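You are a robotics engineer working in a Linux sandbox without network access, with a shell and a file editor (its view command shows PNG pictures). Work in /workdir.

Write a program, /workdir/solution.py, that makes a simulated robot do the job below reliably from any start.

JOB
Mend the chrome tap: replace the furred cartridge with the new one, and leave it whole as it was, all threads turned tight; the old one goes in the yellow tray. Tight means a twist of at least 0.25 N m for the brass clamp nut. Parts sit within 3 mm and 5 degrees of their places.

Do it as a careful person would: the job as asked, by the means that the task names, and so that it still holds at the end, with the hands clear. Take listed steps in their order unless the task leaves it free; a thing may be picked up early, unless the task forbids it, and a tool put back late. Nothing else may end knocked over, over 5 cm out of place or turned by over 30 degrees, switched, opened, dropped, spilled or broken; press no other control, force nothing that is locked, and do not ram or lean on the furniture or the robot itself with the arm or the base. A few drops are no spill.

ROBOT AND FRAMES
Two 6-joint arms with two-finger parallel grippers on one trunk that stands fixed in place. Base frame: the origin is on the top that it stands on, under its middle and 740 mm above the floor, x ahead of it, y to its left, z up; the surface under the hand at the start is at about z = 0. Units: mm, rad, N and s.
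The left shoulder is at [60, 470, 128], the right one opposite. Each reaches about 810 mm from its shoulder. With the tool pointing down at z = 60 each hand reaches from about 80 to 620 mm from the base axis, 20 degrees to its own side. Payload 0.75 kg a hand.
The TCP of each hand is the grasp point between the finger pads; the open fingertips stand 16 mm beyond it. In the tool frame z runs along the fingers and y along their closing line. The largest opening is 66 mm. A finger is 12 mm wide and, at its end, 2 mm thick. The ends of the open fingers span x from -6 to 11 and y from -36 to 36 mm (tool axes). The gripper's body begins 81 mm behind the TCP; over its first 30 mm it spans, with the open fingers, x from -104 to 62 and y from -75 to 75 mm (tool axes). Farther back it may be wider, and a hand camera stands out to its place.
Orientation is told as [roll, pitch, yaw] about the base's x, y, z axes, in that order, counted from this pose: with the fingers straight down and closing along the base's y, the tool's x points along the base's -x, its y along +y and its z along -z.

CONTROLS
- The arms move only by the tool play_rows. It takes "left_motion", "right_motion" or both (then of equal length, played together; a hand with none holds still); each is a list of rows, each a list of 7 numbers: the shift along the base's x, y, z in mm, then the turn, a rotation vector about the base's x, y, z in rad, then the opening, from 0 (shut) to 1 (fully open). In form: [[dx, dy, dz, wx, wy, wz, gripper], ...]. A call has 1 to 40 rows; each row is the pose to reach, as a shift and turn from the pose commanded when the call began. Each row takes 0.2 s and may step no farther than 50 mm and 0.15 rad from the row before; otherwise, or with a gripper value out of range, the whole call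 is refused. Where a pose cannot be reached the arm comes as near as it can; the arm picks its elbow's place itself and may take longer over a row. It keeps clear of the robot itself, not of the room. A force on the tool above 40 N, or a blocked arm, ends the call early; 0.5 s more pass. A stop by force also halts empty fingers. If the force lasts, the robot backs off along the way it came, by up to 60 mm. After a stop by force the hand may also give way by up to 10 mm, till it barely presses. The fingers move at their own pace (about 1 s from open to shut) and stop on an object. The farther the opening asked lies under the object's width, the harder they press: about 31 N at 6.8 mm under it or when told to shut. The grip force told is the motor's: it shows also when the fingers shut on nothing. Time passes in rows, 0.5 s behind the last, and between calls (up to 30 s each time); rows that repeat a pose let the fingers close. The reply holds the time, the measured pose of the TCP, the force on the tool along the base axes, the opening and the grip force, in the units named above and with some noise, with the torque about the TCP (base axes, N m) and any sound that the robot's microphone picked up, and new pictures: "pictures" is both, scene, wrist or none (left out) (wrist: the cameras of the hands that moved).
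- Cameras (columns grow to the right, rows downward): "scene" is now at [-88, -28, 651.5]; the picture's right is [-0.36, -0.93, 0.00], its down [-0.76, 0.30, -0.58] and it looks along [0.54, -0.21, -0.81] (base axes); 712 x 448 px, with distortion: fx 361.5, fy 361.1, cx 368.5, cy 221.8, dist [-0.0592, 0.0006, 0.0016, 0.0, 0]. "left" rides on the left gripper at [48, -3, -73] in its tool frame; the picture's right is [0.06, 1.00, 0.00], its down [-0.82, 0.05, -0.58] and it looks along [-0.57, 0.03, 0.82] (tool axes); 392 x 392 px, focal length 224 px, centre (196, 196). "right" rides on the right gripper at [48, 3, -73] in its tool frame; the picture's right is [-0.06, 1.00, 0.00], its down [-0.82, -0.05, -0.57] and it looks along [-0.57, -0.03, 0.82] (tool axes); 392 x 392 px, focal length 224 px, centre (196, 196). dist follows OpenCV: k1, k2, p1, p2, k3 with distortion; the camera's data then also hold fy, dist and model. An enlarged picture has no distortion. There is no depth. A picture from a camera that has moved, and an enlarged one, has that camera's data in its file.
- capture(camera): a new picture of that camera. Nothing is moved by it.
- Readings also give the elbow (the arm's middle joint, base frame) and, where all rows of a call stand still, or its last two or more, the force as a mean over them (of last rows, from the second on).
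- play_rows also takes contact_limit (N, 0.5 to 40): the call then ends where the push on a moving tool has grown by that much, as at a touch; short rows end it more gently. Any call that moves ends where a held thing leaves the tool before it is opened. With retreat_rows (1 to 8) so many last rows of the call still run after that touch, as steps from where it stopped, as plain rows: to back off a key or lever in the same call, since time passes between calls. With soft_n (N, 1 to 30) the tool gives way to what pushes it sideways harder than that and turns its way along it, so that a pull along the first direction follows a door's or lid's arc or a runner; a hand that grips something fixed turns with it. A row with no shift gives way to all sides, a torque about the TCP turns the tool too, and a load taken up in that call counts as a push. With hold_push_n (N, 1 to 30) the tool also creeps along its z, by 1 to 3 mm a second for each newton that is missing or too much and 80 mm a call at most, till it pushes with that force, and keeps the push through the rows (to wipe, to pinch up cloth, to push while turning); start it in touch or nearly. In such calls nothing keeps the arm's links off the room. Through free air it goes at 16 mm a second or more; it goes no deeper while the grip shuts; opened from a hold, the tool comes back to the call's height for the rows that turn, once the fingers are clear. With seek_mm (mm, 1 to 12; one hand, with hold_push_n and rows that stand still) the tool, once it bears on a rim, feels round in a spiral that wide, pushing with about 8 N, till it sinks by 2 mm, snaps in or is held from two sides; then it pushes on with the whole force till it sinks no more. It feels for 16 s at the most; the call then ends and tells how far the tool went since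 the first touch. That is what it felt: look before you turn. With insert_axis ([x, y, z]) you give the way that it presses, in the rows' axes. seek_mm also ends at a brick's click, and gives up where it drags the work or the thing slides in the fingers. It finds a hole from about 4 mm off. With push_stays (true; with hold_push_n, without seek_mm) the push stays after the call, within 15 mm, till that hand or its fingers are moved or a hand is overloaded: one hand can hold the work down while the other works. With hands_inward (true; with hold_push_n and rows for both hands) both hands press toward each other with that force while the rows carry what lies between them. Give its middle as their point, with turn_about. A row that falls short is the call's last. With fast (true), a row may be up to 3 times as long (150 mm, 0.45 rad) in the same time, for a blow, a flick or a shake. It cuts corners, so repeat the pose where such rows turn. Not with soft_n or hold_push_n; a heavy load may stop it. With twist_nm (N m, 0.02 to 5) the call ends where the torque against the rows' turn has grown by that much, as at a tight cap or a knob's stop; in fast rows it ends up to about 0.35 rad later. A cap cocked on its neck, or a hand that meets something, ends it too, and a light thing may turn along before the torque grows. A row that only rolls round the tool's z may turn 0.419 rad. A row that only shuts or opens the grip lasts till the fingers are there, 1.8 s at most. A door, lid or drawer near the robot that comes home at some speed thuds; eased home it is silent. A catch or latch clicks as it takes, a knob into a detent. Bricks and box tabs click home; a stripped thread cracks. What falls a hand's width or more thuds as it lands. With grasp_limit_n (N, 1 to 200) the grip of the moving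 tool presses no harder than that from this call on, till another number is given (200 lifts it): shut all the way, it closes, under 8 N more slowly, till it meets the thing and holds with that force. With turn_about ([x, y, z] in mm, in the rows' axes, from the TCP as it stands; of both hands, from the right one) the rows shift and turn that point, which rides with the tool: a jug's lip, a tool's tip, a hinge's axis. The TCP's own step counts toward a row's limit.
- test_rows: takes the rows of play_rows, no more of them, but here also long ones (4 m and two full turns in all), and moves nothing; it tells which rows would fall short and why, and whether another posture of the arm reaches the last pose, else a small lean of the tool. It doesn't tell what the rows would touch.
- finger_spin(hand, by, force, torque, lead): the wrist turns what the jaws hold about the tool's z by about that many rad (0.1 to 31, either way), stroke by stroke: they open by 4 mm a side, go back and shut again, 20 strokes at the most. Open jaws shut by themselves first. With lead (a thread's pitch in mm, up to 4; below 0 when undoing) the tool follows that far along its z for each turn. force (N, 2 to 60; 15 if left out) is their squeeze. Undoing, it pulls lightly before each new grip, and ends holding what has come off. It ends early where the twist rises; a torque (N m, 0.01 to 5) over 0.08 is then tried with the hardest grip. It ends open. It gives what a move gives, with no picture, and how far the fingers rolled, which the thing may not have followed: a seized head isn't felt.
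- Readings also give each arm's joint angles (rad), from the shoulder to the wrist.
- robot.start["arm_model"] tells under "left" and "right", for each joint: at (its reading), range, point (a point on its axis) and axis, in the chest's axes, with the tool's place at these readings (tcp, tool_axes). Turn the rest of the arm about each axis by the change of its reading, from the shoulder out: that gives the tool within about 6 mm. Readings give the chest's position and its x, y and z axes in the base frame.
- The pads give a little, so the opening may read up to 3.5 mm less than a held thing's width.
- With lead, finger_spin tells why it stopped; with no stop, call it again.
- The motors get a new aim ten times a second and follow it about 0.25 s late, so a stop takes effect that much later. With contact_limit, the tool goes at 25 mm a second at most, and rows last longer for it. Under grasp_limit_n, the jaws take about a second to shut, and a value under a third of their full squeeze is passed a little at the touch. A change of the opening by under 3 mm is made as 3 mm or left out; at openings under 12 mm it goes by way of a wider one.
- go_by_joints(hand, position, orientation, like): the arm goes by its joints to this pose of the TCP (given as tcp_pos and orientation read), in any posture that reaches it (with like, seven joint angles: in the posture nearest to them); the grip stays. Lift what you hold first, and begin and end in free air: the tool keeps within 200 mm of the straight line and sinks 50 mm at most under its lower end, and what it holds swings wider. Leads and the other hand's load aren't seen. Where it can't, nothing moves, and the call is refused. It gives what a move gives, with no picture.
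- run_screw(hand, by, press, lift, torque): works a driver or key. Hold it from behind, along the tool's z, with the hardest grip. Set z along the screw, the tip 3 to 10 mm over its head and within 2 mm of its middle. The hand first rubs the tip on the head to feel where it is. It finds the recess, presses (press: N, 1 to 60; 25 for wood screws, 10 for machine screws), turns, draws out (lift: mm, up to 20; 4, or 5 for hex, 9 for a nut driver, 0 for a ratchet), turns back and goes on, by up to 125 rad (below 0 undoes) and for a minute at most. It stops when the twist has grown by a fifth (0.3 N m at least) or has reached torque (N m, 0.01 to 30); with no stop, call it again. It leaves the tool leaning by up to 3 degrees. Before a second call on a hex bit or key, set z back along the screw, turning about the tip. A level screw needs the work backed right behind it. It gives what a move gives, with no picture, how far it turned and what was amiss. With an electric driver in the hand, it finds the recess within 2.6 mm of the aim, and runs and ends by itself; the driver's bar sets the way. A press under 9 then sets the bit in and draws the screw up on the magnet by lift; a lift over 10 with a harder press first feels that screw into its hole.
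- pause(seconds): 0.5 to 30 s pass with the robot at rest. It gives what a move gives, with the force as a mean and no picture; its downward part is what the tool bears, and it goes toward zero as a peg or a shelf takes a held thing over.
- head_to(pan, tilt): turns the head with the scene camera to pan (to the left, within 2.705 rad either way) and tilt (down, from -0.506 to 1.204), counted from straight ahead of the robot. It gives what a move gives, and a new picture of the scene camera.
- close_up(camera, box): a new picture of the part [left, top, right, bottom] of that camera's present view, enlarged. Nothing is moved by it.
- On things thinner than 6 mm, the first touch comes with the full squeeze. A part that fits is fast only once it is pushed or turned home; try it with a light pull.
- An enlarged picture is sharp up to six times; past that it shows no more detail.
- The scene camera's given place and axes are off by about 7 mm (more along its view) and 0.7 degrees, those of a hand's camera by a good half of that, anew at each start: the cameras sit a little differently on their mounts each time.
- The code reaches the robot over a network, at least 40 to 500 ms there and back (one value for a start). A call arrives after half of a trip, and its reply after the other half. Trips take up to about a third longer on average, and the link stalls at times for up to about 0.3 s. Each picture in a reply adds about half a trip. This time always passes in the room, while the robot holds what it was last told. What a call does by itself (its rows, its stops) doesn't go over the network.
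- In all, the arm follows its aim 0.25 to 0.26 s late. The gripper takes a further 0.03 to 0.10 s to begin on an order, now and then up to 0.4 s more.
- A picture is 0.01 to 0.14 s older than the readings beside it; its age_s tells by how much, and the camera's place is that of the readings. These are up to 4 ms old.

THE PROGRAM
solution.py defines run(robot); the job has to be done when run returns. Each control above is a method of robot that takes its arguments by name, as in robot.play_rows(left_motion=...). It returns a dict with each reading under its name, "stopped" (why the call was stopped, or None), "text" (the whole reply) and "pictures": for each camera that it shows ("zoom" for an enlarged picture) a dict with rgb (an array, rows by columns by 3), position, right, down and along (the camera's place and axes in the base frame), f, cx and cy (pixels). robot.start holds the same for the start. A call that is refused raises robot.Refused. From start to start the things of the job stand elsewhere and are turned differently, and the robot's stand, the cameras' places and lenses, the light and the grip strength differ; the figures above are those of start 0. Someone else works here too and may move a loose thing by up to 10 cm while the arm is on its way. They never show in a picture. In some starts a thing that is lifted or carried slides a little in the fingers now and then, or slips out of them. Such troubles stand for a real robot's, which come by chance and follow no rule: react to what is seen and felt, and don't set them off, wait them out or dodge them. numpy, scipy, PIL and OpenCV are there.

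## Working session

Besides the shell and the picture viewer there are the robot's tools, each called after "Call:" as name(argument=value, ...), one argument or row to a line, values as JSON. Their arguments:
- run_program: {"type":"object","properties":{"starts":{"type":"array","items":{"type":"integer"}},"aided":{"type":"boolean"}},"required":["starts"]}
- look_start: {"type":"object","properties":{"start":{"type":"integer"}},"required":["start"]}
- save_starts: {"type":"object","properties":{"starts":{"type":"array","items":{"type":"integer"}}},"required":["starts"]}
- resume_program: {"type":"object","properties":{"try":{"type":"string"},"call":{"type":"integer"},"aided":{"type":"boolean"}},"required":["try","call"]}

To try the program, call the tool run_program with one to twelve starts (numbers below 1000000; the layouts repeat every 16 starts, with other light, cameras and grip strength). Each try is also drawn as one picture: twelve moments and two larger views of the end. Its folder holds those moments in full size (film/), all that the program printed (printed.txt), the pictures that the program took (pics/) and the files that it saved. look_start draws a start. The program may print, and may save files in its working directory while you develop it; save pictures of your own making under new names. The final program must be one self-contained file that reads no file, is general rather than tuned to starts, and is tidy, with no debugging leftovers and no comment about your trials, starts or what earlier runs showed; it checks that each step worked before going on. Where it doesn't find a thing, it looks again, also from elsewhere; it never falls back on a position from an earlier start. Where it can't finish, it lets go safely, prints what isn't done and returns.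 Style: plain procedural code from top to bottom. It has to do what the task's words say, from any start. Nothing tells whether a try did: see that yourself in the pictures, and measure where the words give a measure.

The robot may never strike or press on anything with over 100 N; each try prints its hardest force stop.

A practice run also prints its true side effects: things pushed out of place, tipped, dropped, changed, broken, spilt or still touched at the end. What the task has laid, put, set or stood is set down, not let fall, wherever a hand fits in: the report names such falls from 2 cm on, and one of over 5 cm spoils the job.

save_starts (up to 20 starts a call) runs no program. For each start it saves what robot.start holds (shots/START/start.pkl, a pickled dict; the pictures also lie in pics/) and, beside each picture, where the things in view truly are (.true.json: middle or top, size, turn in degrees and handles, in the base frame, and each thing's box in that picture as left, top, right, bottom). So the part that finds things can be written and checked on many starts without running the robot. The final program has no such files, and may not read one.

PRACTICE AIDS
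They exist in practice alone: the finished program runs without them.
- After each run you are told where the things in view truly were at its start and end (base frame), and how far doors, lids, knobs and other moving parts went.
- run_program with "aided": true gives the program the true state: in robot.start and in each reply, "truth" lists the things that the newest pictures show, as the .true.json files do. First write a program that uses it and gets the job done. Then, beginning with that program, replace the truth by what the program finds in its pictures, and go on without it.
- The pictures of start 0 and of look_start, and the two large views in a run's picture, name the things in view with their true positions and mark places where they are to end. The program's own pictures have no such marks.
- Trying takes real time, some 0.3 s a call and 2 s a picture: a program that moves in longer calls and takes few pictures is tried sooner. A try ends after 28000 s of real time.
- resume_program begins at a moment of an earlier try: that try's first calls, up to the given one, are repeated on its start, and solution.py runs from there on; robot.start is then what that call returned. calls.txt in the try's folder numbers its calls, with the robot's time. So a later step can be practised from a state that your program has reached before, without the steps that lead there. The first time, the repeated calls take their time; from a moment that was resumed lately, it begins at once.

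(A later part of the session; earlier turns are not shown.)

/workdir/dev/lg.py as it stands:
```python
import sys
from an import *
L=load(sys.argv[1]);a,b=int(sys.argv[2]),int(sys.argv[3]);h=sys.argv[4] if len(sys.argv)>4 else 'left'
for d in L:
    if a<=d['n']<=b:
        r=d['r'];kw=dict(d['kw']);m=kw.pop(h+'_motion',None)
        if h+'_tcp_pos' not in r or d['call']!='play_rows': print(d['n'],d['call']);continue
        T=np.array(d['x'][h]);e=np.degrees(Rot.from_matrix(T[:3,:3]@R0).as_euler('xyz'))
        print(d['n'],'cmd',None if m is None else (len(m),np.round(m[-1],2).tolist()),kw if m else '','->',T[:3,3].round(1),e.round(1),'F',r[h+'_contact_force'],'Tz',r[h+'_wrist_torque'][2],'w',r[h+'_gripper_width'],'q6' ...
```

```bash
cd /workdir/runs; ls | tail -30; cat 031_start15/dev.txt | cut -c1-220
```

```text
026_start2
026_start5
026_start7
027_start1
027_start10
027_start11
027_start12
027_start13
027_start15
027_start3
027_start4
027_start5
027_start6
027_start7
027_start8
028_start10
029_start10
030_start10
031_start1
031_start10
031_start11
031_start13
031_start15
031_start16
031_start25
031_start3
031_start30
031_start6
031_start7
031_start8
9 fingers [ 2.333 -1.399  5.562 -0.007  0.005  0.006] 0.91
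25 calibration left 0.38 8
31 fingers [-3.255  0.813  3.486 -0.001 -0.004 -0.001] 0.96
43 calibration right 0.4 6
44 == strip lever
47   fit lever (4, 4, 0) [  0.6  -0.1 165. ] lean [-0. -0.] seen 0.85 | T  [357, 40, 152] y-90 t0
52 grip lever p [  1.9  -2.7 163.3] o [  0.  -20.3 -35.2] F [2.6, -4.4, 4.3] Tz 0.01 w 47.2 q6 0.43
53 !! heard: pop
54   fit lever (10, 2, 10) [  3.7  -2.3 203.6] lean [-3.   1.5] seen 0.85 | T  [359, 40, 186] y-89 t1
54   held [-2.5  0.2 -6.2] yaw -1.0
57   fit lever (10, 2, 10) [ -2.    1.2 190.2] lean [-3.6  2.2] seen 0.81 | T  [354, 42, 176] y-89 t1
57   held [-3.5  0.3 -4.8] yaw -1.7
58 == set_down lever
62   fit lever (10, 2, 10) [-94.6 236.5  50.3] lean [0.3 0.1] seen 0.85 | T  [259, 275, 40] y-88 t3
62   held [-3.5  0.3 -4.9] yaw -0.2
63 push 6  p [-97.  237.8  27.1] o [  0.3 -14.7 -33.9] F [0.2, 0.3, 11.5] Tz -0.02 w 46.8 q6 0.24
66 == strip shroud
69   fit shroud (4, 4, 0) [  0.8  -0.3 139. ] lean [ 0. -0.] seen 0.76 | T  [390, 41, 120] y-90 t0
78 grip shroud p [  2.3  -4.2 126.3] o [ -0.2  -0.3 -35.4] F [-1.4, 1.9, 0.3] Tz 0.01 w 49.1 q6 0.37
80 !! heard: pop
86   fit shroud (10, 2, 10) [  4.4  -1.8 199.5] lean [ 3.2 -0.4] seen 0.62 | T  [394, 39, 181] y-89 t2
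86   fit shroud (12, 2, 14) [  4.6  -1.7 201.4] lean [-2.1  1.1] seen 0.77 | T  [394, 39, 181] y-89 t2
86   fit shroud (12, 2, 14) [  3.7  -0.7 200.7] lean [ 8.1 -6.3] seen 0.51 | T  [394, 39, 181] y-89 t2
86   fit shroud (12, 2, 14) [  5.5  -2.3 200.3] lean [-4.6  3. ] seen 0.71 | T  [394, 39, 181] y-89 t2
86   fit shroud (12, 2, 14) [  9.2  -5.  190.9] lean [ 15.8 -10.1] seen 0.61 | T  [394, 39, 181] y-89 t2
86   held [ -2.7  -0.3 -24.6] yaw -35.2
88   fit shroud (10, 2, 10) [  0.2   1.9 206.8] lean [-1.6  0.9] seen 0.80 | T  [390, 43, 187] y-89 t2
88   held [ -2.6  -0.2 -24.7] yaw -35.1
89 == set_down shroud
93   fit shroud (10, 2, 10) [ -1.8 237.1  63.3] lean [-0.1  0.4] seen 0.78 | T  [388, 278, 44] y-89 t1
93   held [ -2.7  -0.2 -24.6] yaw -35.3
94 push 6  p [ -5.  239.8  25.2] o [  0.    3.3 -35.4] F [0.7, -0.3, 6.7] Tz -0.08 w 48.0 q6 -0.02
97 == strip nut
100   fit nut (4, 4, 0) [  0.7  -0.3 133. ] lean [ 0. -0.] seen 0.80 | T  [389, 41, 119] y-90 t0
112 grip nut p [  0.4  -0.2 126. ] o [ -0.   -0.2 155.7] F [4.3, -6.6, 3.5] Tz 0.04 w 41.0 q6 -2.58
113 roll 5.20 p [  0.4   0.6 126.8] o [ 0.7  0.1 93.1] F [10.0, -10.8, 8.9] Tz -0.02 w 40.2 q6 2.60
119 grip nut p [  0.9  -0.6 129.7] o [  0.1   0.  156. ] F [12.1, -14.6, 0.6] Tz -0.01 w 40.2 q6 -2.58
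120 roll 5.20 p [  0.3  -0.9 131.4] o [ 0.7  0.2 93.2] F [9.6, -12.3, 0.8] Tz -0.05 w 40.2 q6 2.61
128 grip nut p [  1.2  -0.6 132.6] o [  0.2   0.2 155.9] F [-5.8, 7.6, 0.7] Tz 0.05 w 40.2 q6 -2.58
129 roll 5.20 p [  0.5  -1.2 133.5] o [ 0.6  0.6 93.2] F [7.3, -11.0, 7.3] Tz -0.03 w 40.2 q6 2.60
136 grip nut p [  0.2  -0.4 131.7] o [ -0.4  -0.1 156.6] F [6.2, -6.1, 0.8] Tz 0.0 w 40.6 q6 -2.57
137 roll 5.20 p [  0.5  -0.3 133.1] o [ 0.3  0.  94.1] F [13.9, -16.4, 1.0] Tz 0.01 w 40.6 q6 2.62
139   fit nut (10, 2, 10) [  0.5  -0.7 151.5] lean [0.  0.9] seen 0.96 | T  [390, 41, 138] y13 t0
139   held [ 0.3  0.  -5.3] yaw 94.4
144   fit nut (10, 2, 10) [  1.4  -1.7 197. ] lean [-0.5  0.9] seen 0.89 | T  [390, 40, 182] y13 t0
144   held [ 0.3  0.  -5.4] yaw 94.4
145 == set_down nut
146 roll -2.26 p [-31.4  39.9 219.6] o [ -0.7   1.  -34.8] F [-4.9, 6.5, -6.7] Tz 0.01 w 40.6 q6 0.37
150   fit nut (10, 2, 10) [-51.5 152.5  54.2] lean [ 0.2 -0.1] seen 0.99 | T  [337, 193, 41] y-116 t0
150   held [ 0.1  0.1 -5.4] yaw -34.9
151 push 6  p [-52.3 152.7  30.5] o [  0.3   0.  -35. ] F [-1.1, 2.2, 12.3] Tz 0.0 w 40.6 q6 0.24
154 == strip ring
157   fit ring (4, 4, 0) [  1.   -1.3 129. ] lean [ 0. -0.] seen 0.88 | T  [390, 40, 125] y-47 t0
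163 grip ring p [  5.1  -3.9 146.4] o [ -0.1  -1.2 -35. ] F [8.1, -11.6, 8.1] Tz 0.01 w 16.4 q6 0.37
173   fit ring (4, 4, 8) [  0.7  -0.9 129. ] lean [-0.  0.] seen 0.75 | T  [390, 40, 125] y-47 t0
181 grip ring p [  3.4  -3.5 137.6] o [  0.1  -0.2 -35.2] F [0.5, -0.5, 0.7] Tz -0.01 w 30.0 q6 0.37
188   fit ring (10, 2, 10) [  2.2   0.2 175.8] lean [-0.4  0. ] seen 0.97 | T  [391, 42, 171] y-48 t0
188   held [-0.3  0.2  5.9] yaw -35.2
189 == set_down ring
193   fit ring (10, 2, 10) [ 34.6 146.3  32.1] lean [ 0.8 -0.3] seen 0.96 | T  [423, 187, 27] y-48 t1
193   held [-0.1  0.2  5.4] yaw -35.4
194 push 6  p [ 33.9 146.8  25.6] o [ -0.1   1.1 -34.9] F [-0.1, -0.2, 5.5] Tz 0.09 w 30.0 q6 0.11
199   spots tray [[-154.0, -200.0], [-74.0, 130.0]]
199   fit tray (35, 35, 0) [-144.4 -213.8   39. ] lean [ 0. -0.] seen 0.79 | T  [250, -175, 24] y-90 t0
199   fit tray (35, 35, 0) [-53.1  93.4  39. ] lean [-0. -0.] seen 0.57 | T  [250, -175, 24] y-90 t0
199 == take_old
202   fit stem (5, 5, 5) [  0.4  -0.6 145.5] lean [-0.  0.] seen 0.88 | T new [367, -124, 49] y-20 t0 fur [390, 41, 118] y-89 t0
207 grip cartridge p [  1.7   2.3 143.1] o [ -0.4 -35.3  56.6] F [-3.0, -4.7, -0.3] Tz 0.01 w 16.4 q6 -0.03
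214   fit cartridge (10, 2, 10) [ -0.5  -1.3 196.8] lean [-0.2 -1.3] seen 0.88 | T new [367, -124, 49] y-20 t0 fur [389, 41, 171] y-89 t1
214   held [ 2.4 -0.3 -2.9] yaw 56.2
215 == lay_in_tray
218   fit cartridge (10, 2, 10) [-149.9 -203.   127.9] lean [-17.5  48.7] seen 0.90 | T new [367, -124, 49] y-20 t0 fur [248, -184, 117] y-11 t65
218   held [ 2.5 -0.1 -3.2] yaw 110.3
219   fit tray (20, 20, 0) [-140.4 -216.8   39. ] lean [0. 0.] seen 0.54 | T  [250, -175, 24] y-90 t0
222 push 4  p [-146. -201.   44.] o [ -0.4  31.3 109.8] F [-0.1, 2.2, 7.3] Tz -0.14 w 16.4 q6 -0.62
224 == find right cartridge
227   spots cartridge [[-40.0, -162.0]]
230   fit cartridge (30, 30, 0) [ -22.8 -167.    74.5] lean [0. 0.] seen 0.93 | T new [367, -124, 49] y-20 t0 fur [253, -181, 26] y19 t90
230   tint 0.70
230   yaw 47
232   fit cartridge (10, 10, 0) [ -22.7 -167.1   74.5] lean [ 0. -0.] seen 0.93 | T new [367, -124, 49] y-20 t0 fur [253, -181, 26] y19 t90
232   tint 0.72
236 grip cartridge p [ -19.6 -166.1   71.2] o [ -0.2 -27.9  46.5] F [1.5, 0.5, 4.5] Tz -0.02 w 16.8 q6 -0.00
238   fit cartridge (10, 2, 10) [ -24.1 -171.3  123.5] lean [ 1.  -1.2] seen 0.93 | T new [366, -127, 97] y-20 t2 fur [253, -181, 26] y19 t90
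238   held [ 2.  -0.5 -5.9] yaw 46.4
238 == put_in
241   fit cartridge (10, 2, 10) [  2.4   0.1 188. ] lean [0.  0.2] seen 0.93 | T new [391, 43, 159] y-11 t1 fur [253, -181, 26] y19 t90
241   held [ 2.  -0.6 -6. ] yaw 55.8
241   fit socket (5, 5, 5) [  1.2  -1.4 116.2] lean [-0. -0.] seen 0.63 | T  [343, 41, 62] y-90 t0
244   fit cartridge (10, 2, 10) [  0.5  -0.  174. ] lean [0.2 0.4] seen 0.93 | T new [390, 42, 148] y-11 t2 fur [253, -181, 26] y19 t90
244   held [ 2.2 -0.6 -6.3] yaw 56.1
245 push 8  p [  1.7   3.5 143.5] o [ -2.2 -27.8  57.6] F [5.8, 7.7, 12.0] Tz 0.05 w 16.4 q6 -0.02
246   fit cartridge (10, 2, 10) [ -0.    0.  147.4] lean [0.1 0.4] seen 0.81 | T new [389, 42, 122] y-10 t0 fur [253, -181, 26] y19 t90
246   held [ 1.6 -0.6 -5.2] yaw 56.6
253 == turn_home
257   fit stem (4, 4, 3) [  1.1  -1.1 147.1] lean [ 0.6 -0.4] seen 0.85 | T new [390, 41, 122] y-13 t0 fur [253, -181, 26] y19 t90
257   stem yaw 77.6
264 roll -1.36 p [  0.8  -0.4 148.7] o [   0.6    0.2 -112.3] F [-5.0, 6.7, -3.6] Tz 0.01 w 16.4 q6 -0.98
265 push 5  p [  0.9  -0.2 139.9] o [   0.8    0.1 -112.5] F [9.9, -12.1, 10.1] Tz -0.02 w 16.4 q6 -0.98
272   fit stem (4, 4, 3) [ -0.5   0.6 149.9] lean [1.2 0.2] seen 0.81 | T new [389, 41, 118] y-90 t0 fur [253, -181, 26] y19 t90
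272   stem yaw 0.3
278 roll -0.00 p [  0.4  -0.7 146.5] o [ -0.1   0.  -35.1] F [11.0, -12.6, 2.7] Tz -0.04 w 16.4 q6 0.37
279 push 5  p [  0.1   0.2 146.3] o [ -0.3  -0.8 -35.1] F [10.5, -14.0, 8.0] Tz -0.01 w 16.4 q6 0.37
285   fit stem (4, 4, 3) [  2.2  -2.9 148.2] lean [0.4 0.1] seen 0.83 | T new [389, 41, 118] y-91 t0 fur [253, -181, 26] y19 t90
285   stem yaw -1.8
294 roll 0.03 p [ -0.5  -0.4 145. ] o [  0.   -0.  -33.4] F [-3.9, 4.5, -0.4] Tz -0.02 w 16.4 q6 0.40
295 push 5  p [ -0.3  -0.8 144.9] o [ -0.2  -0.3 -33.2] F [-2.1, 2.4, 2.1] Tz 0.0 w 16.4 q6 0.40
301   fit stem (4, 4, 3) [ -0.7  -0.1 148.7] lean [-0.4  0.2] seen 0.83 | T new [390, 41, 118] y-89 t0 fur [253, -181, 26] y19 t90
301   stem yaw 0.2
306 roll -0.00 p [  0.4   0.2 143.7] o [  0.    0.3 -34.8] F [10.4, -13.1, 0.7] Tz 0.01 w 16.4 q6 0.37
307 push 5  p [ -0.    1.  143.6] o [ -0.3  -0.8 -34.8] F [11.0, -14.4, 10.5] Tz 0.04 w 16.4 q6 0.37
313   fit stem (4, 4, 3) [  1.1  -1.4 149.7] lean [0.1 0.1] seen 0.83 | T new [390, 41, 118] y-89 t0 fur [253, -181, 26] y19 t90
313   stem yaw 1.2
319 roll -0.02 p [  0.9  -0.1 148.6] o [ -0.1  -0.3 -35.6] F [-7.7, 9.1, 0.1] Tz 0.01 w 16.4 q6 0.36
320 push 5  p [  0.7  -0.3 148.4] o [ -0.2  -0.8 -35.9] F [1.0, 0.3, 3.0] Tz 0.03 w 16.4 q6 0.35
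326   fit stem (4, 4, 3) [ -0.3  -0.3 144.3] lean [ 0.3 -0.4] seen 0.73 | T new [389, 41, 118] y-90 t0 fur [253, -181, 26] y19 t90
326   stem yaw 0.1
327 == refit ring
327 == find left ring
330   fit ring (30, 30, 0) [ 33.7 145.6  18. ] lean [-0.  0.] seen 0.99 | T  [422, 187, 14] y-48 t0
330   tint 0.75
330   yaw -50
332   fit ring (10, 10, 0) [ 33.6 146.   18. ] lean [-0.  0.] seen 0.99 | T  [422, 187, 14] y-48 t0
332   tint 0.74
341 grip ring p [ 36.1 146.8  25.1] o [ -0.1   0.7 -49.3] F [0.5, -1.7, 4.2] Tz 0.0 w 30.8 q6 -0.14
343   fit ring (10, 2, 10) [ 37.  150.1  67.9] lean [-0.3  0.2] seen 1.00 | T  [426, 191, 63] y-48 t0
343   held [1.7 0.1 7. ] yaw -49.1
343 == put_on ring
347   fit ring (10, 2, 10) [  1.3  -2.5 178.2] lean [-1.8  2.1] seen 0.97 | T  [390, 39, 173] y-33 t1
347   held [1.4 0.1 7.6] yaw -34.9
351   fit ring (10, 2, 10) [  1.   -1.4 170. ] lean [-0.6  1.1] seen 0.96 | T  [390, 40, 165] y-33 t1
351   held [1.5 0.1 7.5] yaw -35.0
352 push 8  p [  0.8   0.2 137.6] o [ -1.1  -0.8 -35. ] F [9.7, -13.8, 10.5] Tz 0.0 w 30.8 q6 0.36
353   fit ring (10, 2, 10) [ -0.    0.3 129.4] lean [0.9 0.9] seen 0.78 | T  [389, 42, 125] y-33 t2
353   held [1.5 0.1 7.7] yaw -35.0
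359   fit ring (2, 2, 8) [  0.1  -0.1 128.9] lean [ 0. -0.] seen 0.79 | T  [389, 42, 125] y-34 t0
360 == refit nut
360 == find left nut
363   fit nut (30, 30, 0) [-52.3 152.9  36. ] lean [ 0. -0.] seen 1.00 | T  [337, 193, 23] y-116 t0
363   tint 0.82
363   yaw -50
365   fit nut (10, 10, 0) [-52.3 152.9  36. ] lean [ 0. -0.] seen 0.99 | T  [337, 193, 23] y-116 t0
365   tint 0.83
370 grip nut p [-52.  152.7  28.9] o [ -0.    0.1 -49.9] F [4.1, -4.1, 8.7] Tz -0.04 w 41.0 q6 -0.03
372   fit nut (10, 2, 10) [-53.7 154.5  85.9] lean [ 0.1 -0.8] seen 1.00 | T  [335, 195, 72] y-116 t0
372   held [ 0.9  0.1 -7.3] yaw -50.0
372 == put_on nut
376   fit nut (10, 2, 10) [  2.3  -6.4 204.4] lean [-1.   1.5] seen 0.95 | T  [392, 35, 189] y-101 t2
376   held [ 1.   0.1 -7.3] yaw -35.1
381   fit nut (10, 2, 10) [ -1.1   2.4 165.1] lean [0.3 0.3] seen 0.93 | T  [388, 44, 151] y-100 t0
381   held [ 1.   0.1 -7.2] yaw -34.6
384   fit nut (10, 2, 10) [  0.4  -1.1 169.6] lean [-0.4  0.4] seen 0.96 | T  [390, 40, 155] y-101 t1
384   held [ 1.   0.1 -7.2] yaw -35.0
385 push 8  p [  0.9  -0.9 130.6] o [  0.2  -0.2 -35. ] F [8.0, -11.1, 10.0] Tz 0.03 w 41.0 q6 0.37
386   fit nut (10, 2, 10) [  0.5  -0.4 138. ] lean [ 0.2 -0.4] seen 0.82 | T  [390, 41, 124] y-102 t0
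386   held [ 0.9  0.1 -7.2] yaw -34.9
386 == tighten
391 grip nut p [  0.5  -1.7 138.5] o [ 0.1  0.3 92.7] F [-5.4, 6.3, 0.6] Tz -0.02 w 39.8 q6 2.60
392 push 4  p [  0.8  -1.9 136.9] o [-0.3  0.7 92.7] F [10.8, -14.6, 9.0] Tz -0.02 w 39.8 q6 2.60
393 roll -5.20 p [  1.9  -1.  135.5] o [  0.1   0.7 155.6] F [10.1, -12.5, 9.6] Tz 0.06 w 39.8 q6 -2.59
400 grip nut p [  0.8  -0.9 132.6] o [-0.2  0.2 92.1] F [-1.8, 2.4, -3.5] Tz 0.01 w 40.2 q6 2.59
401 roll -5.20 p [  0.9  -0.5 131.5] o [ -0.4  -0.  154.8] F [12.6, -15.5, 4.3] Tz 0.06 w 40.2 q6 -2.60
406 grip nut p [  0.5   0.5 130.6] o [-0.3  0.  92.2] F [11.2, -14.5, 0.6] Tz 0.03 w 40.6 q6 2.59
407 roll -5.20 p [ -1.1  -0.2 129.6] o [ -0.7  -0.2 154.9] F [14.6, -18.0, 4.2] Tz 0.01 w 40.6 q6 -2.60
411 grip nut p [  0.    0.1 128.9] o [ 0.1 -0.  92.5] F [13.1, -15.5, 0.1] Tz 0.03 w 41.0 q6 2.59
412 !! stopped in row 35 (left hand): the torque grew by the amount asked; the commanded pose is now the measured one
412 roll -3.90 p [ -0.3  -0.3 128.6] o [ -0.3   0.3 -99.5] F [-4.2, 7.7, 0.3] Tz -0.44 w 41.0 q6 -0.76
418 grip nut p [  0.5  -0.8 131.6] o [ -0.2   0.1 -28. ] F [4.0, -5.4, 0.2] Tz -0.01 w 39.8 q6 0.49
419 !! stopped in row 4 (left hand): the torque grew by the amount asked; the commanded pose is now the measured one
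419 roll -0.50 p [  0.6  -0.7 131.7] o [ -0.1   0.  -28.3] F [1.9, -2.7, 0.7] Tz -0.06 w 39.8 q6 0.48
425   fit nut (2, 2, 8) [  0.8  -0.5 132.3] lean [-0. -0.] seen 0.87 | T  [389, 41, 119] y-104 t0
426 == refit shroud
426 == find left shroud
429   fit shroud (30, 30, 0) [  0.  237.4  47. ] lean [ 0. -0.] seen 0.97 | T  [389, 279, 28] y-88 t0
429   tint 0.79
429   yaw -35
431   fit shroud (10, 10, 0) [ -0.2 237.4  47. ] lean [ 0. -0.] seen 0.97 | T  [389, 279, 28] y-88 t0
431   tint 0.73
435 grip shroud p [  2.1 234.9  30.4] o [ -0.   -0.  -35.4] F [-3.3, 1.2, 5.6] Tz -0.03 w 48.4 q6 -0.03
437   fit shroud (10, 2, 10) [  0.6 235.9  96.2] lean [0.2 0.3] seen 0.94 | T  [389, 277, 77] y-88 t0
437   held [  3.4   0.1 -16.2] yaw -35.4
437 == put_on shroud
441   fit shroud (10, 2, 10) [ -0.8  -0.9 210.1] lean [-0.9  1.1] seen 0.88 | T  [388, 41, 190] y-87 t1
441   held [  3.5   0.  -16.2] yaw -34.9
444   fit shroud (10, 2, 10) [  1.5  -0.2 169.4] lean [ 0.8 -1. ] seen 0.95 | T  [389, 42, 150] y-87 t1
444   held [  3.4   0.1 -16.2] yaw -35.0
445 push 8  p [  3.1  -1.6 124.5] o [ -0.4  -1.1 -35. ] F [9.2, -12.7, 10.9] Tz 0.0 w 48.4 q6 0.36
446   fit shroud (10, 2, 10) [  0.3   0.3 140.6] lean [0.2 0.6] seen 0.80 | T  [389, 42, 121] y-87 t1
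446   held [  3.4   0.1 -16.3] yaw -35.0
454   fit shroud (2, 2, 8) [  0.8  -0.4 140.5] lean [-0. -0.] seen 0.79 | T  [389, 41, 121] y-88 t0
454 == press_home shroud
460 !! heard: snap
460 push 24  p [  2.   -1.3 156.4] o [ -1.  -4. -35.] F [4.6, -5.2, 29.0] Tz 0.02 w 30.0 q6 0.37
465 == refit lever
465 == find left lever
468   fit lever (30, 30, 0) [-97.7 237.3  35. ] lean [ 0. -0.] seen 0.85 | T  [259, 276, 22] y-87 t0
468   fit lever (2, 2, 0) [-97.7 237.3  35. ] lean [ 0. -0.] seen 0.85 | T  [259, 276, 22] y-87 t0
468   tint 0.78
468   yaw -32
470   fit lever (10, 10, 0) [-97.9 237.6  35. ] lean [ 0. -0.] seen 0.87 | T  [259, 276, 22] y-87 t0
470   fit lever (2, 2, 0) [-97.9 237.6  35. ] lean [ 0. -0.] seen 0.87 | T  [259, 276, 22] y-87 t0
470   tint 0.80
474 grip lever p [-96.1 234.5  27.8] o [ -0.2   0.3 -31.5] F [-1.9, 0.7, 1.6] Tz 0.0 w 47.2 q6 0.20
476   fit lever (10, 2, 10) [-98.7 237.6  83.7] lean [ 0.5 -0.4] seen 0.93 | T  [258, 277, 71] y-88 t0
476   held [ 3.8  0.  -7.2] yaw 3.3
476 == put_on lever
480   fit lever (10, 2, 10) [  0.4  -0.2 193.8] lean [-0.8  0.9] seen 0.91 | T  [357, 41, 178] y-91 t1
480   held [ 3.8  0.1 -7.2] yaw -0.3
482   fit lever (10, 2, 10) [  0.7  -0.7 187.9] lean [-0.4  0.4] seen 0.91 | T  [357, 40, 174] y-91 t1
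482   held [ 3.8  0.1 -7.1] yaw -0.0
483 push 8  p [  2.8  -1.5 161.1] o [ -0.3  -0.4 -34.8] F [9.3, -12.5, 10.3] Tz 0.01 w 47.2 q6 0.37
484   fit lever (10, 2, 10) [  0.8  -1.2 167.2] lean [0.5 0.4] seen 0.90 | T  [356, 41, 153] y-91 t0
484   held [ 3.8  0.1 -7.2] yaw -0.4
490   fit lever (2, 2, 8) [  0.6  -0.7 167.3] lean [0. 0.] seen 0.94 | T  [356, 41, 153] y-91 t0
490 == press_home lever
493 !! heard: snap
493 push 24  p [  0.9   0.6 183.6] o [ -1.5  -5.3 -34.9] F [2.4, -1.8, 29.2] Tz 0.05 w 30.4 q6 0.37
500   fit lever (2, 2, 8) [  0.7  -0.2 165.2] lean [-0. -0.] seen 0.80 | T  [356, 42, 152] y-91 t0
```

```bash
cd /workdir/dev; python3 lg.py 031_start15 155 182 | cut -c1-260; awk '$1>=155 && $1<=182' ../runs/031_start15/go.txt
```

```text
155 cmd (3, [0.67, -67.45, 19.63, 0.0, 0.0, 0.0, 1.0]) {} -> [-24.1  36.3 217.8] [  0.    0.3 -35.1] F [-9.7, 12.6, -6.2] Tz -0.01 w 65.9 q6 0.361 
156 cmd (4, [28.57, -39.21, -27.4, -0.02, -0.02, 0.0, 1.0]) {} -> [  3.6  -1.8 194. ] [ -0.5  -1.9 -35. ] F [0.2, 0.0, 4.7] Tz -0.04 w 65.9 q6 0.367 
157 close_up
158 cmd (2, [0.48, -1.82, -10.39, 0.01, 0.01, 0.0, 1.0]) {} -> [  4.6  -3.5 177.8] [ -0.   -0.2 -34.5] F [-8.2, 10.3, -3.9] Tz 0.0 w 65.9 q6 0.375 
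159 cmd (2, [-0.14, -0.33, -3.52, -0.02, -0.01, -0.01, 1.0]) {} -> [  4.   -4.  156.9] [  0.2   0.4 -34.9] F [12.8, -15.8, 3.5] Tz 0.06 w 65.9 q6 0.37 
160 cmd (2, [-0.75, 1.87, -13.28, 0.0, 0.0, -0.0, 1.0]) {} -> [  2.9  -3.6 146.4] [ -0.1   0.3 -35.3] F [15.2, -20.8, 4.0] Tz 0.04 w 65.9 q6 0.365 
161 cmd (2, [0.43, 1.34, -12.19, 0.0, -0.0, 0.01, 1.0]) {} -> [  1.6  -2.  134.2] [ -0.1   0.4 -35.3] F [16.0, -20.0, 3.9] Tz 0.06 w 65.9 q6 0.363 
162 cmd (1, [3.07, -1.89, 0.26, 0.0, -0.0, 0.01, 1.0]) {} -> [  3.8  -3.  139. ] [ -0.   -0.4 -35.2] F [-4.6, 6.3, -4.7] Tz -0.02 w 65.9 q6 0.365 
163 cmd (1, [0.0, 0.0, 0.0, 0.0, 0.0, 0.0, 0.0]) {} -> [  5.1  -3.9 146.4] [ -0.1  -1.2 -35. ] F [8.1, -11.6, 8.1] Tz 0.01 w 16.4 q6 0.368 
164 cmd (1, [0.0, 0.0, 0.0, 0.0, 0.0, 0.0, 1.0]) {} -> [  5.4  -4.1 146.3] [ -0.1  -1.2 -34.9] F [5.4, -7.3, 3.8] Tz 0.02 w 65.9 q6 0.37 
165 cmd (4, [0.05, 0.0, 18.47, 0.01, 0.01, 0.0, 1.0]) {} -> [  5.4  -3.9 166.8] [  0.1  -0.6 -34.8] F [-11.1, 14.3, -6.0] Tz 0.02 w 65.9 q6 0.37 
166 cmd (4, [0.28, -0.51, 24.44, -0.03, -0.02, -0.0, 1.0]) {} -> [  7.2  -6.  182.2] [ -0.2  -1.6 -34.8] F [5.4, -7.9, 1.2] Tz 0.07 w 65.9 q6 0.37 
167 cmd (2, [-2.88, 3.26, 3.78, 0.0, 0.0, -0.0, 1.0]) {} -> [  5.3  -3.6 179.3] [ -0.1  -0.8 -34.8] F [8.1, -11.0, -0.5] Tz 0.05 w 65.9 q6 0.37 
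168 cmd (2, [0.01, -0.32, 10.43, -0.02, -0.02, -0.0, 1.0]) {} -> [  3.9  -1.5 201.7] [ -0.5  -2.4 -35.1] F [-0.7, 0.7, 0.4] Tz 0.01 w 65.9 q6 0.363 
169 cmd (5, [-32.02, 42.36, 34.29, -0.01, -0.01, -0.0, 1.0]) {} -> [-27.2  39.5 225.3] [ -0.1  -1.4 -35.1] F [3.8, -6.0, -1.1] Tz 0.05 w 65.9 q6 0.361 
170 cmd (8, [-107.24, 192.23, -11.02, 0.02, 0.03, -0.17, 1.0]) {} -> [-130.1  227.7  234.9] [ -0.9  -1.6 -44.8] F [5.7, -5.6, 2.4] Tz 0.0 w 65.9 q6 0.058 
171 cmd (8, [108.71, -193.41, -19.57, 0.05, 0.01, 0.17, 1.0]) {} -> [-25.5  41.5 208.8] [  0.4   0.6 -35.4] F [-8.9, 11.5, -5.3] Tz -0.03 w 65.9 q6 0.351 
172 cmd (4, [29.86, -44.52, -18.72, -0.03, -0.02, 0.01, 1.0]) {} -> [  5.8  -2.9 189.4] [ -0.2  -1.3 -34.9] F [-2.0, 4.0, 1.4] Tz -0.01 w 65.9 q6 0.367 
173 close_up
174 cmd (3, [-4.17, 2.74, -1.03, -0.01, -0.0, -0.0, 1.0]) {} -> [  4.1  -4.8 179.3] [ -0.1  -0.5 -34.9] F [14.9, -18.9, 5.0] Tz 0.0 w 65.9 q6 0.372 
175 cmd (2, [-1.25, 3.01, -14.26, 0.02, 0.01, -0.0, 1.0]) {} -> [  1.2  -2.6 164.7] [  0.1   0.7 -35. ] F [15.2, -20.0, 5.1] Tz -0.01 w 65.9 q6 0.372 
176 cmd (3, [1.83, 0.59, -16.67, -0.0, -0.0, 0.0, 1.0]) {} -> [  1.6  -3.3 147.7] [  0.1   0.8 -35. ] F [15.7, -20.7, 3.8] Tz 0.01 w 65.9 q6 0.372 
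177 cmd (2, [1.48, 1.25, -13.26, -0.0, -0.01, 0.0, 1.0]) {} -> [  2.2  -2.7 133.9] [  0.2   0.4 -35.1] F [14.7, -19.0, 3.1] Tz 0.0 w 65.9 q6 0.37 
178 cmd (1, [1.9, -0.82, 3.13, -0.01, -0.0, 0.0, 1.0]) {} -> [  4.3  -1.7 134.9] [ -0.1   0.2 -34.7] F [2.9, -4.6, -3.5] Tz -0.04 w 65.9 q6 0.37 
179 cmd (1, [-0.44, -1.47, 0.92, 0.0, -0.0, -0.01, 1.0]) {} -> [  5.6  -1.7 136.8] [  0.1  -0.1 -34.9] F [3.5, -5.3, -3.0] Tz -0.02 w 65.9 q6 0.367 
180 cmd (1, [-1.72, -1.59, -0.96, 0.0, 0.0, -0.0, 1.0]) {} -> [  3.5  -3.2 137.1] [  0.1  -0.1 -35.2] F [3.7, -3.5, -3.3] Tz -0.01 w 65.9 q6 0.367 
181 cmd (1, [0.0, 0.0, 0.0, 0.0, 0.0, 0.0, 0.0]) {} -> [  3.4  -3.5 137.6] [  0.1  -0.2 -35.2] F [0.5, -0.5, 0.7] Tz -0.01 w 30.0 q6 0.367 
182 cmd (2, [0.97, 0.35, 14.45, -0.0, -0.0, -0.0, 0.0]) {} -> [  3.6  -4.  158.9] [ -0.2  -0.9 -35.2] F [-5.6, 8.1, -5.2] Tz 0.04 w 30.0 q6 0.368 
155 left 30 -26.0 37.4 220.0 1.836 -1.059 -2.237 0.004 0.004 -0.002
156 left 20 4.0 -2.6 190.0 -0.378 0.881 4.046 -0.026 -0.023 0.0
158 left 7 4.3 -3.6 182.2 0.279 0.118 -4.488 -0.002 -0.003 0.009
159 left 7 4.3 -3.6 164.2 -0.34 -0.451 -7.23 0.007 0.003 0.002
160 left 7 4.3 -3.6 147.0 -1.417 0.014 -0.604 0.003 0.005 -0.005
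161 left 7 4.3 -3.6 137.0 -2.663 1.582 -2.836 0.003 0.006 -0.005
162 left 25.0 4.3 -3.6 137.0 -0.476 0.576 2.031 -0.004 -0.006 -0.004
165 left 7 5.4 -4.1 168.2 -0.033 0.254 -1.332 0.01 0.007 0.002
166 left 7 5.4 -4.1 190.0 1.771 -1.858 -7.789 -0.004 -0.004 0.002
167 left 7 5.4 -4.1 190.0 -0.149 0.566 -10.683 0.005 0.006 0.002
168 left 7 5.4 -4.1 190.0 -1.488 2.676 11.723 -0.017 -0.013 -0.004
169 left 12 -26.1 38.5 231.7 -1.121 0.962 -6.466 0.015 0.01 0.0
170 left 30 -130.0 230.0 220.0 -0.138 -2.274 14.925 -0.031 -0.009 0.004
171 left 30 -26.0 37.4 220.0 0.504 4.152 -11.181 0.011 0.005 -0.007
172 left 20 4.0 -2.6 190.0 1.755 -0.293 -0.592 -0.016 -0.017 0.002
174 left 7 4.0 -3.2 178.3 0.103 -1.541 1.034 -0.007 -0.007 0.001
175 left 7 4.0 -3.2 168.8 -2.749 0.601 -4.003 0.008 0.009 -0.001
176 left 7 4.0 -3.2 150.9 -2.397 -0.069 -3.179 0.009 0.01 -0.001
177 left 7 4.0 -3.2 137.0 -1.735 0.556 -3.055 0.007 0.003 -0.001
178 left 25.0 4.0 -3.2 137.0 0.369 1.524 -2.046 0.001 0.003 0.005
179 left 25.0 4.0 -3.2 137.0 1.588 1.481 -0.202 -0.001 -0.002 0.001
180 left 25.0 4.0 -3.2 137.0 -0.471 0.008 0.084 -0.0 -0.003 -0.003
182 left 7 3.8 -2.5 150.1 -0.235 -1.497 8.834 -0.01 -0.008 0.0
```

```bash
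cd /workdir/runs; grep -n "" 031_start8/dev.txt | sed -n '/refit nut/,$p' | cut -c1-200 | cut -d: -f2- | head -90
```

```text
266 == refit nut
266 == find left nut
269   fit nut (30, 30, 0) [-49.9 150.6  36. ] lean [ 0. -0.] seen 1.00 | T  [340, 190, 23] y-114 t0
269   tint 0.82
269   yaw -20
271   fit nut (10, 10, 0) [-49.9 150.9  36. ] lean [-0. -0.] seen 1.00 | T  [340, 190, 23] y-114 t0
271   tint 0.84
276 grip nut p [-49.6 151.   29.5] o [ -0.2  -0.1 -20. ] F [1.7, -1.4, 5.7] Tz -0.03 w 41.0 q6 0.43
278   fit nut (10, 2, 10) [-51.1 151.5  85.6] lean [0.7 0. ] seen 0.97 | T  [339, 190, 71] y-118 t0
278   held [ 0.9  0.2 -7.3] yaw -20.0
278 == put_on nut
282   fit nut (10, 2, 10) [  2.4  -3.1 191.6] lean [ 2.1 -2.1] seen 0.99 | T  [392, 38, 176] y-138 t2
282   held [-0.1  0.2 -5.2] yaw -34.6
287   fit nut (10, 2, 10) [ -0.6  -1.6 171.7] lean [0.1 0.6] seen 0.97 | T  [390, 39, 157] y-139 t1
287   held [-0.1  0.2 -5.2] yaw -35.1
289   fit nut (10, 2, 10) [  0.7  -1.2 168.2] lean [0.1 0.3] seen 0.98 | T  [391, 39, 153] y-139 t1
289   held [-0.   0.2 -5.2] yaw -35.1
290 push 8  p [  2.3  -2.2 135.8] o [  0.1  -3.1 -35.3] F [7.4, -8.9, 13.0] Tz -0.04 w 39.8 q6 0.30
291   fit nut (10, 2, 10) [  2.6  -2.3 142. ] lean [0.5 0. ] seen 0.85 | T  [393, 39, 127] y-139 t0
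291   held [-0.5  0.1 -5.1] yaw -35.3
297   fit nut (10, 2, 10) [  0.8   0.1 165. ] lean [ 0.7 -0.5] seen 0.99 | T  [391, 41, 150] y-139 t0
297   held [-0.4  0.2 -5.3] yaw -34.9
298 push 8  p [  0.1  -0.1 133.3] o [ -0.2  -5.  -35.1] F [6.6, -7.9, 10.9] Tz 0.0 w 39.8 q6 0.30
299   fit nut (10, 2, 10) [  0.3  -0.4 138.5] lean [ 0.6 -0. ] seen 0.83 | T  [391, 40, 124] y-139 t0
299   held [-0.7  0.1 -5.3] yaw -35.2
299 == tighten
307 grip nut p [  0.5  -0.9 134.3] o [-0.1  0.1 97.3] F [0.8, 0.7, 0.3] Tz -0.02 w 41.1 q6 2.61
308 push 4  p [  0.7  -1.7 133.8] o [-0.4  0.7 97.3] F [11.8, -14.1, 6.2] Tz -0.02 w 41.1 q6 2.61
309 roll -5.20 p [  1.   -0.9 132.8] o [  0.8   0.6 160. ] F [10.2, -11.7, 6.9] Tz -0.02 w 41.0 q6 -2.59
313 grip nut p [  0.4  -0.7 130.7] o [-0.5  0.8 96.8] F [3.1, -3.1, 0.7] Tz -0.08 w 40.5 q6 2.60
314 roll -5.20 p [  0.3  -0.9 130.5] o [  0.6   0.6 160. ] F [-5.0, 7.9, -1.7] Tz 0.06 w 40.0 q6 -2.59
318 grip nut p [  0.7  -0.9 130.2] o [-0.6  0.7 96.7] F [-6.8, 10.2, -4.4] Tz -0.02 w 39.8 q6 2.60
319 roll -5.20 p [  1.   -0.7 130. ] o [  0.7   0.5 159.7] F [1.2, -2.4, 0.4] Tz 0.07 w 39.8 q6 -2.59
323 grip nut p [  0.7  -1.1 129.1] o [-0.5  0.7 96.5] F [-7.7, 10.2, -4.1] Tz -0.03 w 40.2 q6 2.59
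324 !! stopped in row 35 (left hand): the torque grew by the amount asked; the commanded pose is now the measured one
324 roll -3.90 p [  0.3   0.  128.3] o [  0.3  -1.1 -96.7] F [2.3, -2.2, -0.7] Tz -0.23 w 40.0 q6 -0.78
329 grip nut p [  1.9  -1.5 126.3] o [ -0.1   0.3 -23.1] F [-3.4, 3.6, 1.8] Tz 0.0 w 41.0 q6 0.50
330 !! stopped in row 10 (left hand): the torque grew by the amount asked; the commanded pose is now the measured one
330 roll -0.50 p [  2.6  -2.4 126.1] o [ -0.5  -0.2 -33.8] F [2.1, -2.6, 1.0] Tz -0.03 w 40.0 q6 0.31
336   fit nut (2, 2, 8) [  0.9  -0.5 132.2] lean [-0. -0.] seen 0.85 | T  [391, 40, 119] y-139 t0
337 == refit shroud
337 == find left shroud
340   fit shroud (30, 30, 0) [  0.4 237.7  47. ] lean [ 0. -0.] seen 0.95 | T  [391, 277, 28] y-90 t0
340   tint 0.82
340   yaw -35
342   fit shroud (10, 10, 0) [  0.  237.9  47. ] lean [ 0. -0.] seen 0.97 | T  [391, 277, 28] y-90 t0
342   tint 0.77
346 grip shroud p [  2.4 236.4  30.3] o [  0.    0.3 -35.2] F [-2.7, 2.2, 5.3] Tz 0.05 w 48.6 q6 -0.09
348   fit shroud (10, 2, 10) [  0.6 239.   96.2] lean [ 0.2 -0.4] seen 0.93 | T  [391, 278, 77] y-89 t0
348   held [  2.9   0.  -16.5] yaw -35.0
348 == put_on shroud
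352   fit shroud (10, 2, 10) [  1.9  -1.3 207.5] lean [0.1 0. ] seen 0.81 | T  [392, 39, 187] y-89 t0
352   held [  3.    0.  -16.5] yaw -34.8
357   fit shroud (10, 2, 10) [  1.7  -0.7 179.5] lean [-0.   0.2] seen 0.90 | T  [392, 40, 159] y-90 t1
357   held [  3.    0.  -16.7] yaw -35.1
358 push 8  p [  6.2  -4.3 146.4] o [ -0.2  -1.2 -35.3] F [8.8, -11.6, 11.6] Tz -0.01 w 48.2 q6 0.29
359   fit shroud (10, 2, 10) [  8.1  -6.8 158.6] lean [ 3.3 -0.2] seen 0.54 | T  [397, 36, 143] y-87 t23
359   fit shroud (12, 2, 14) [  7.8  -5.7 161.6] lean [-8.8  2.6] seen 0.50 | T  [397, 36, 143] y-87 t23
359   fit shroud (12, 2, 14) [ 14.2  -9.8 168.1] lean [ 7.2 -3. ] seen 0.47 | T  [397, 36, 143] y-87 t23
359   fit shroud (12, 2, 14) [ 11.8  -9.9 154.6] lean [-11.8   9.9] seen 0.48 | T  [397, 36, 143] y-87 t23
359   fit shroud (12, 2, 14) [ 11.9  -8.  161.7] lean [ 16.6 -11.3] seen 0.65 | T  [397, 36, 143] y-87 t23
359   held [ -7.4  -0.  -15. ] yaw -35.2
364   fit shroud (10, 2, 10) [  0.9   0.5 175. ] lean [ 2.8 -0.7] seen 1.00 | T  [391, 41, 155] y-84 t3
364   held [ -8.1   0.8 -15.4] yaw -34.8
365 push 8  p [ -0.3  -0.5 128.7] o [ -0.4 -24.  -34.5] F [-1.3, 0.4, 13.5] Tz 0.04 w 48.2 q6 0.43
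366   fit shroud (10, 2, 10) [  0.8   0.  146.1] lean [1.1 1.5] seen 0.87 | T  [392, 40, 126] y-84 t2
366   held [ -7.9   0.7 -15.7] yaw -34.8
372   fit shroud (10, 2, 10) [  0.8   0.  180.3] lean [-0.6  0.3] seen 0.98 | T  [392, 40, 160] y-84 t1
372   held [ -7.9   0.7 -15.7] yaw -35.0
373 !! stopped in row 18 (left hand): it sank and bears again, or is held from two sides; the commanded pose is now t
373 push 8 {'seek_mm': 3} p [  5.1  -3.9 148.3] o [  0.7 -26.3 -36.3] F [-0.1, 2.3, -0.1] Tz -0.03 w 47.5 q6 0.41
374   fit shroud (10, 2, 10) [ 11.8  -9.7 171.5] lean [-1.1  0.6] seen 0.46 | T  [400, 34, 146] y-83 t23
374   fit shroud (12, 2, 14) [ 19.  -10.8 154.3] lean [-9.  4.] seen 0.44 | T  [400, 34, 146] y-83 t23
374   fit shroud (12, 2, 14) [ 13.7  -7.3 172.9] lean [ 6.3 -3.1] seen 0.55 | T  [400, 34, 146] y-83 t23
374   fit shroud (12, 2, 14) [ 19.1 -11.3 153.3] lean [-18.   12.2] seen 0.41 | T  [400, 34, 146] y-83 t23
374   fit shroud (12, 2, 14) [ 19.4 -15.8 165.2] lean [15.3 -8.1] seen 0.72 | T  [400, 34, 146] y-83 t23
374   held [-24.3  -1.1  -7.3] yaw -35.5
380   fit shroud (10, 2, 10) [  6.2  -2.6 178.4] lean [-1.1 -2.1] seen 0.92 | T  [385, 49, 157] y-79 t5
380   held [-30.5  -1.8  -0.6] yaw -34.9
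384   fit shroud (10, 2, 10) [  2.3   5.7 174.8] lean [0.2 0.5] seen 0.90 | T  [381, 51, 153] y-79 t4
384   held [-28.    2.8  -2.7] yaw -34.8
388   fit shroud (10, 2, 10) [ -4.1  -4.  177.6] lean [0.1 1.1] seen 0.90 | T  [377, 41, 156] y-80 t4
388   held [-25.1   2.1  -5.5] yaw -35.0
389 push 8 {'seek_mm': 4} p [-13.   -3.8 151.5] o [  1.1 -46.7 -36.5] F [-5.2, 6.6, 9.8] Tz 0.06 w 47.4 q6 0.94
390   fit shroud (10, 2, 10) [  1.7 -14.1 172.9] lean [-1.6  1.1] seen 0.98 | T  [380, 35, 152] y-81 t0
390   held [-27.9   0.4  -1.6] yaw -36.2
396   fit shroud (10, 2, 10) [ -0.  -2. 174.] lean [ 0.1 -0.2] seen 0.97 | T  [379, 49, 153] y-80 t2
396   held [-27.9  -1.2  -1.7] yaw -35.0
400   fit shroud (10, 2, 10) [  3.3  -1.1 176.7] lean [0.1 0.1] seen 0.98 | T  [380, 51, 156] y-80 t2
400   held [-29.7  -1.8   0.1] yaw -35.0
```

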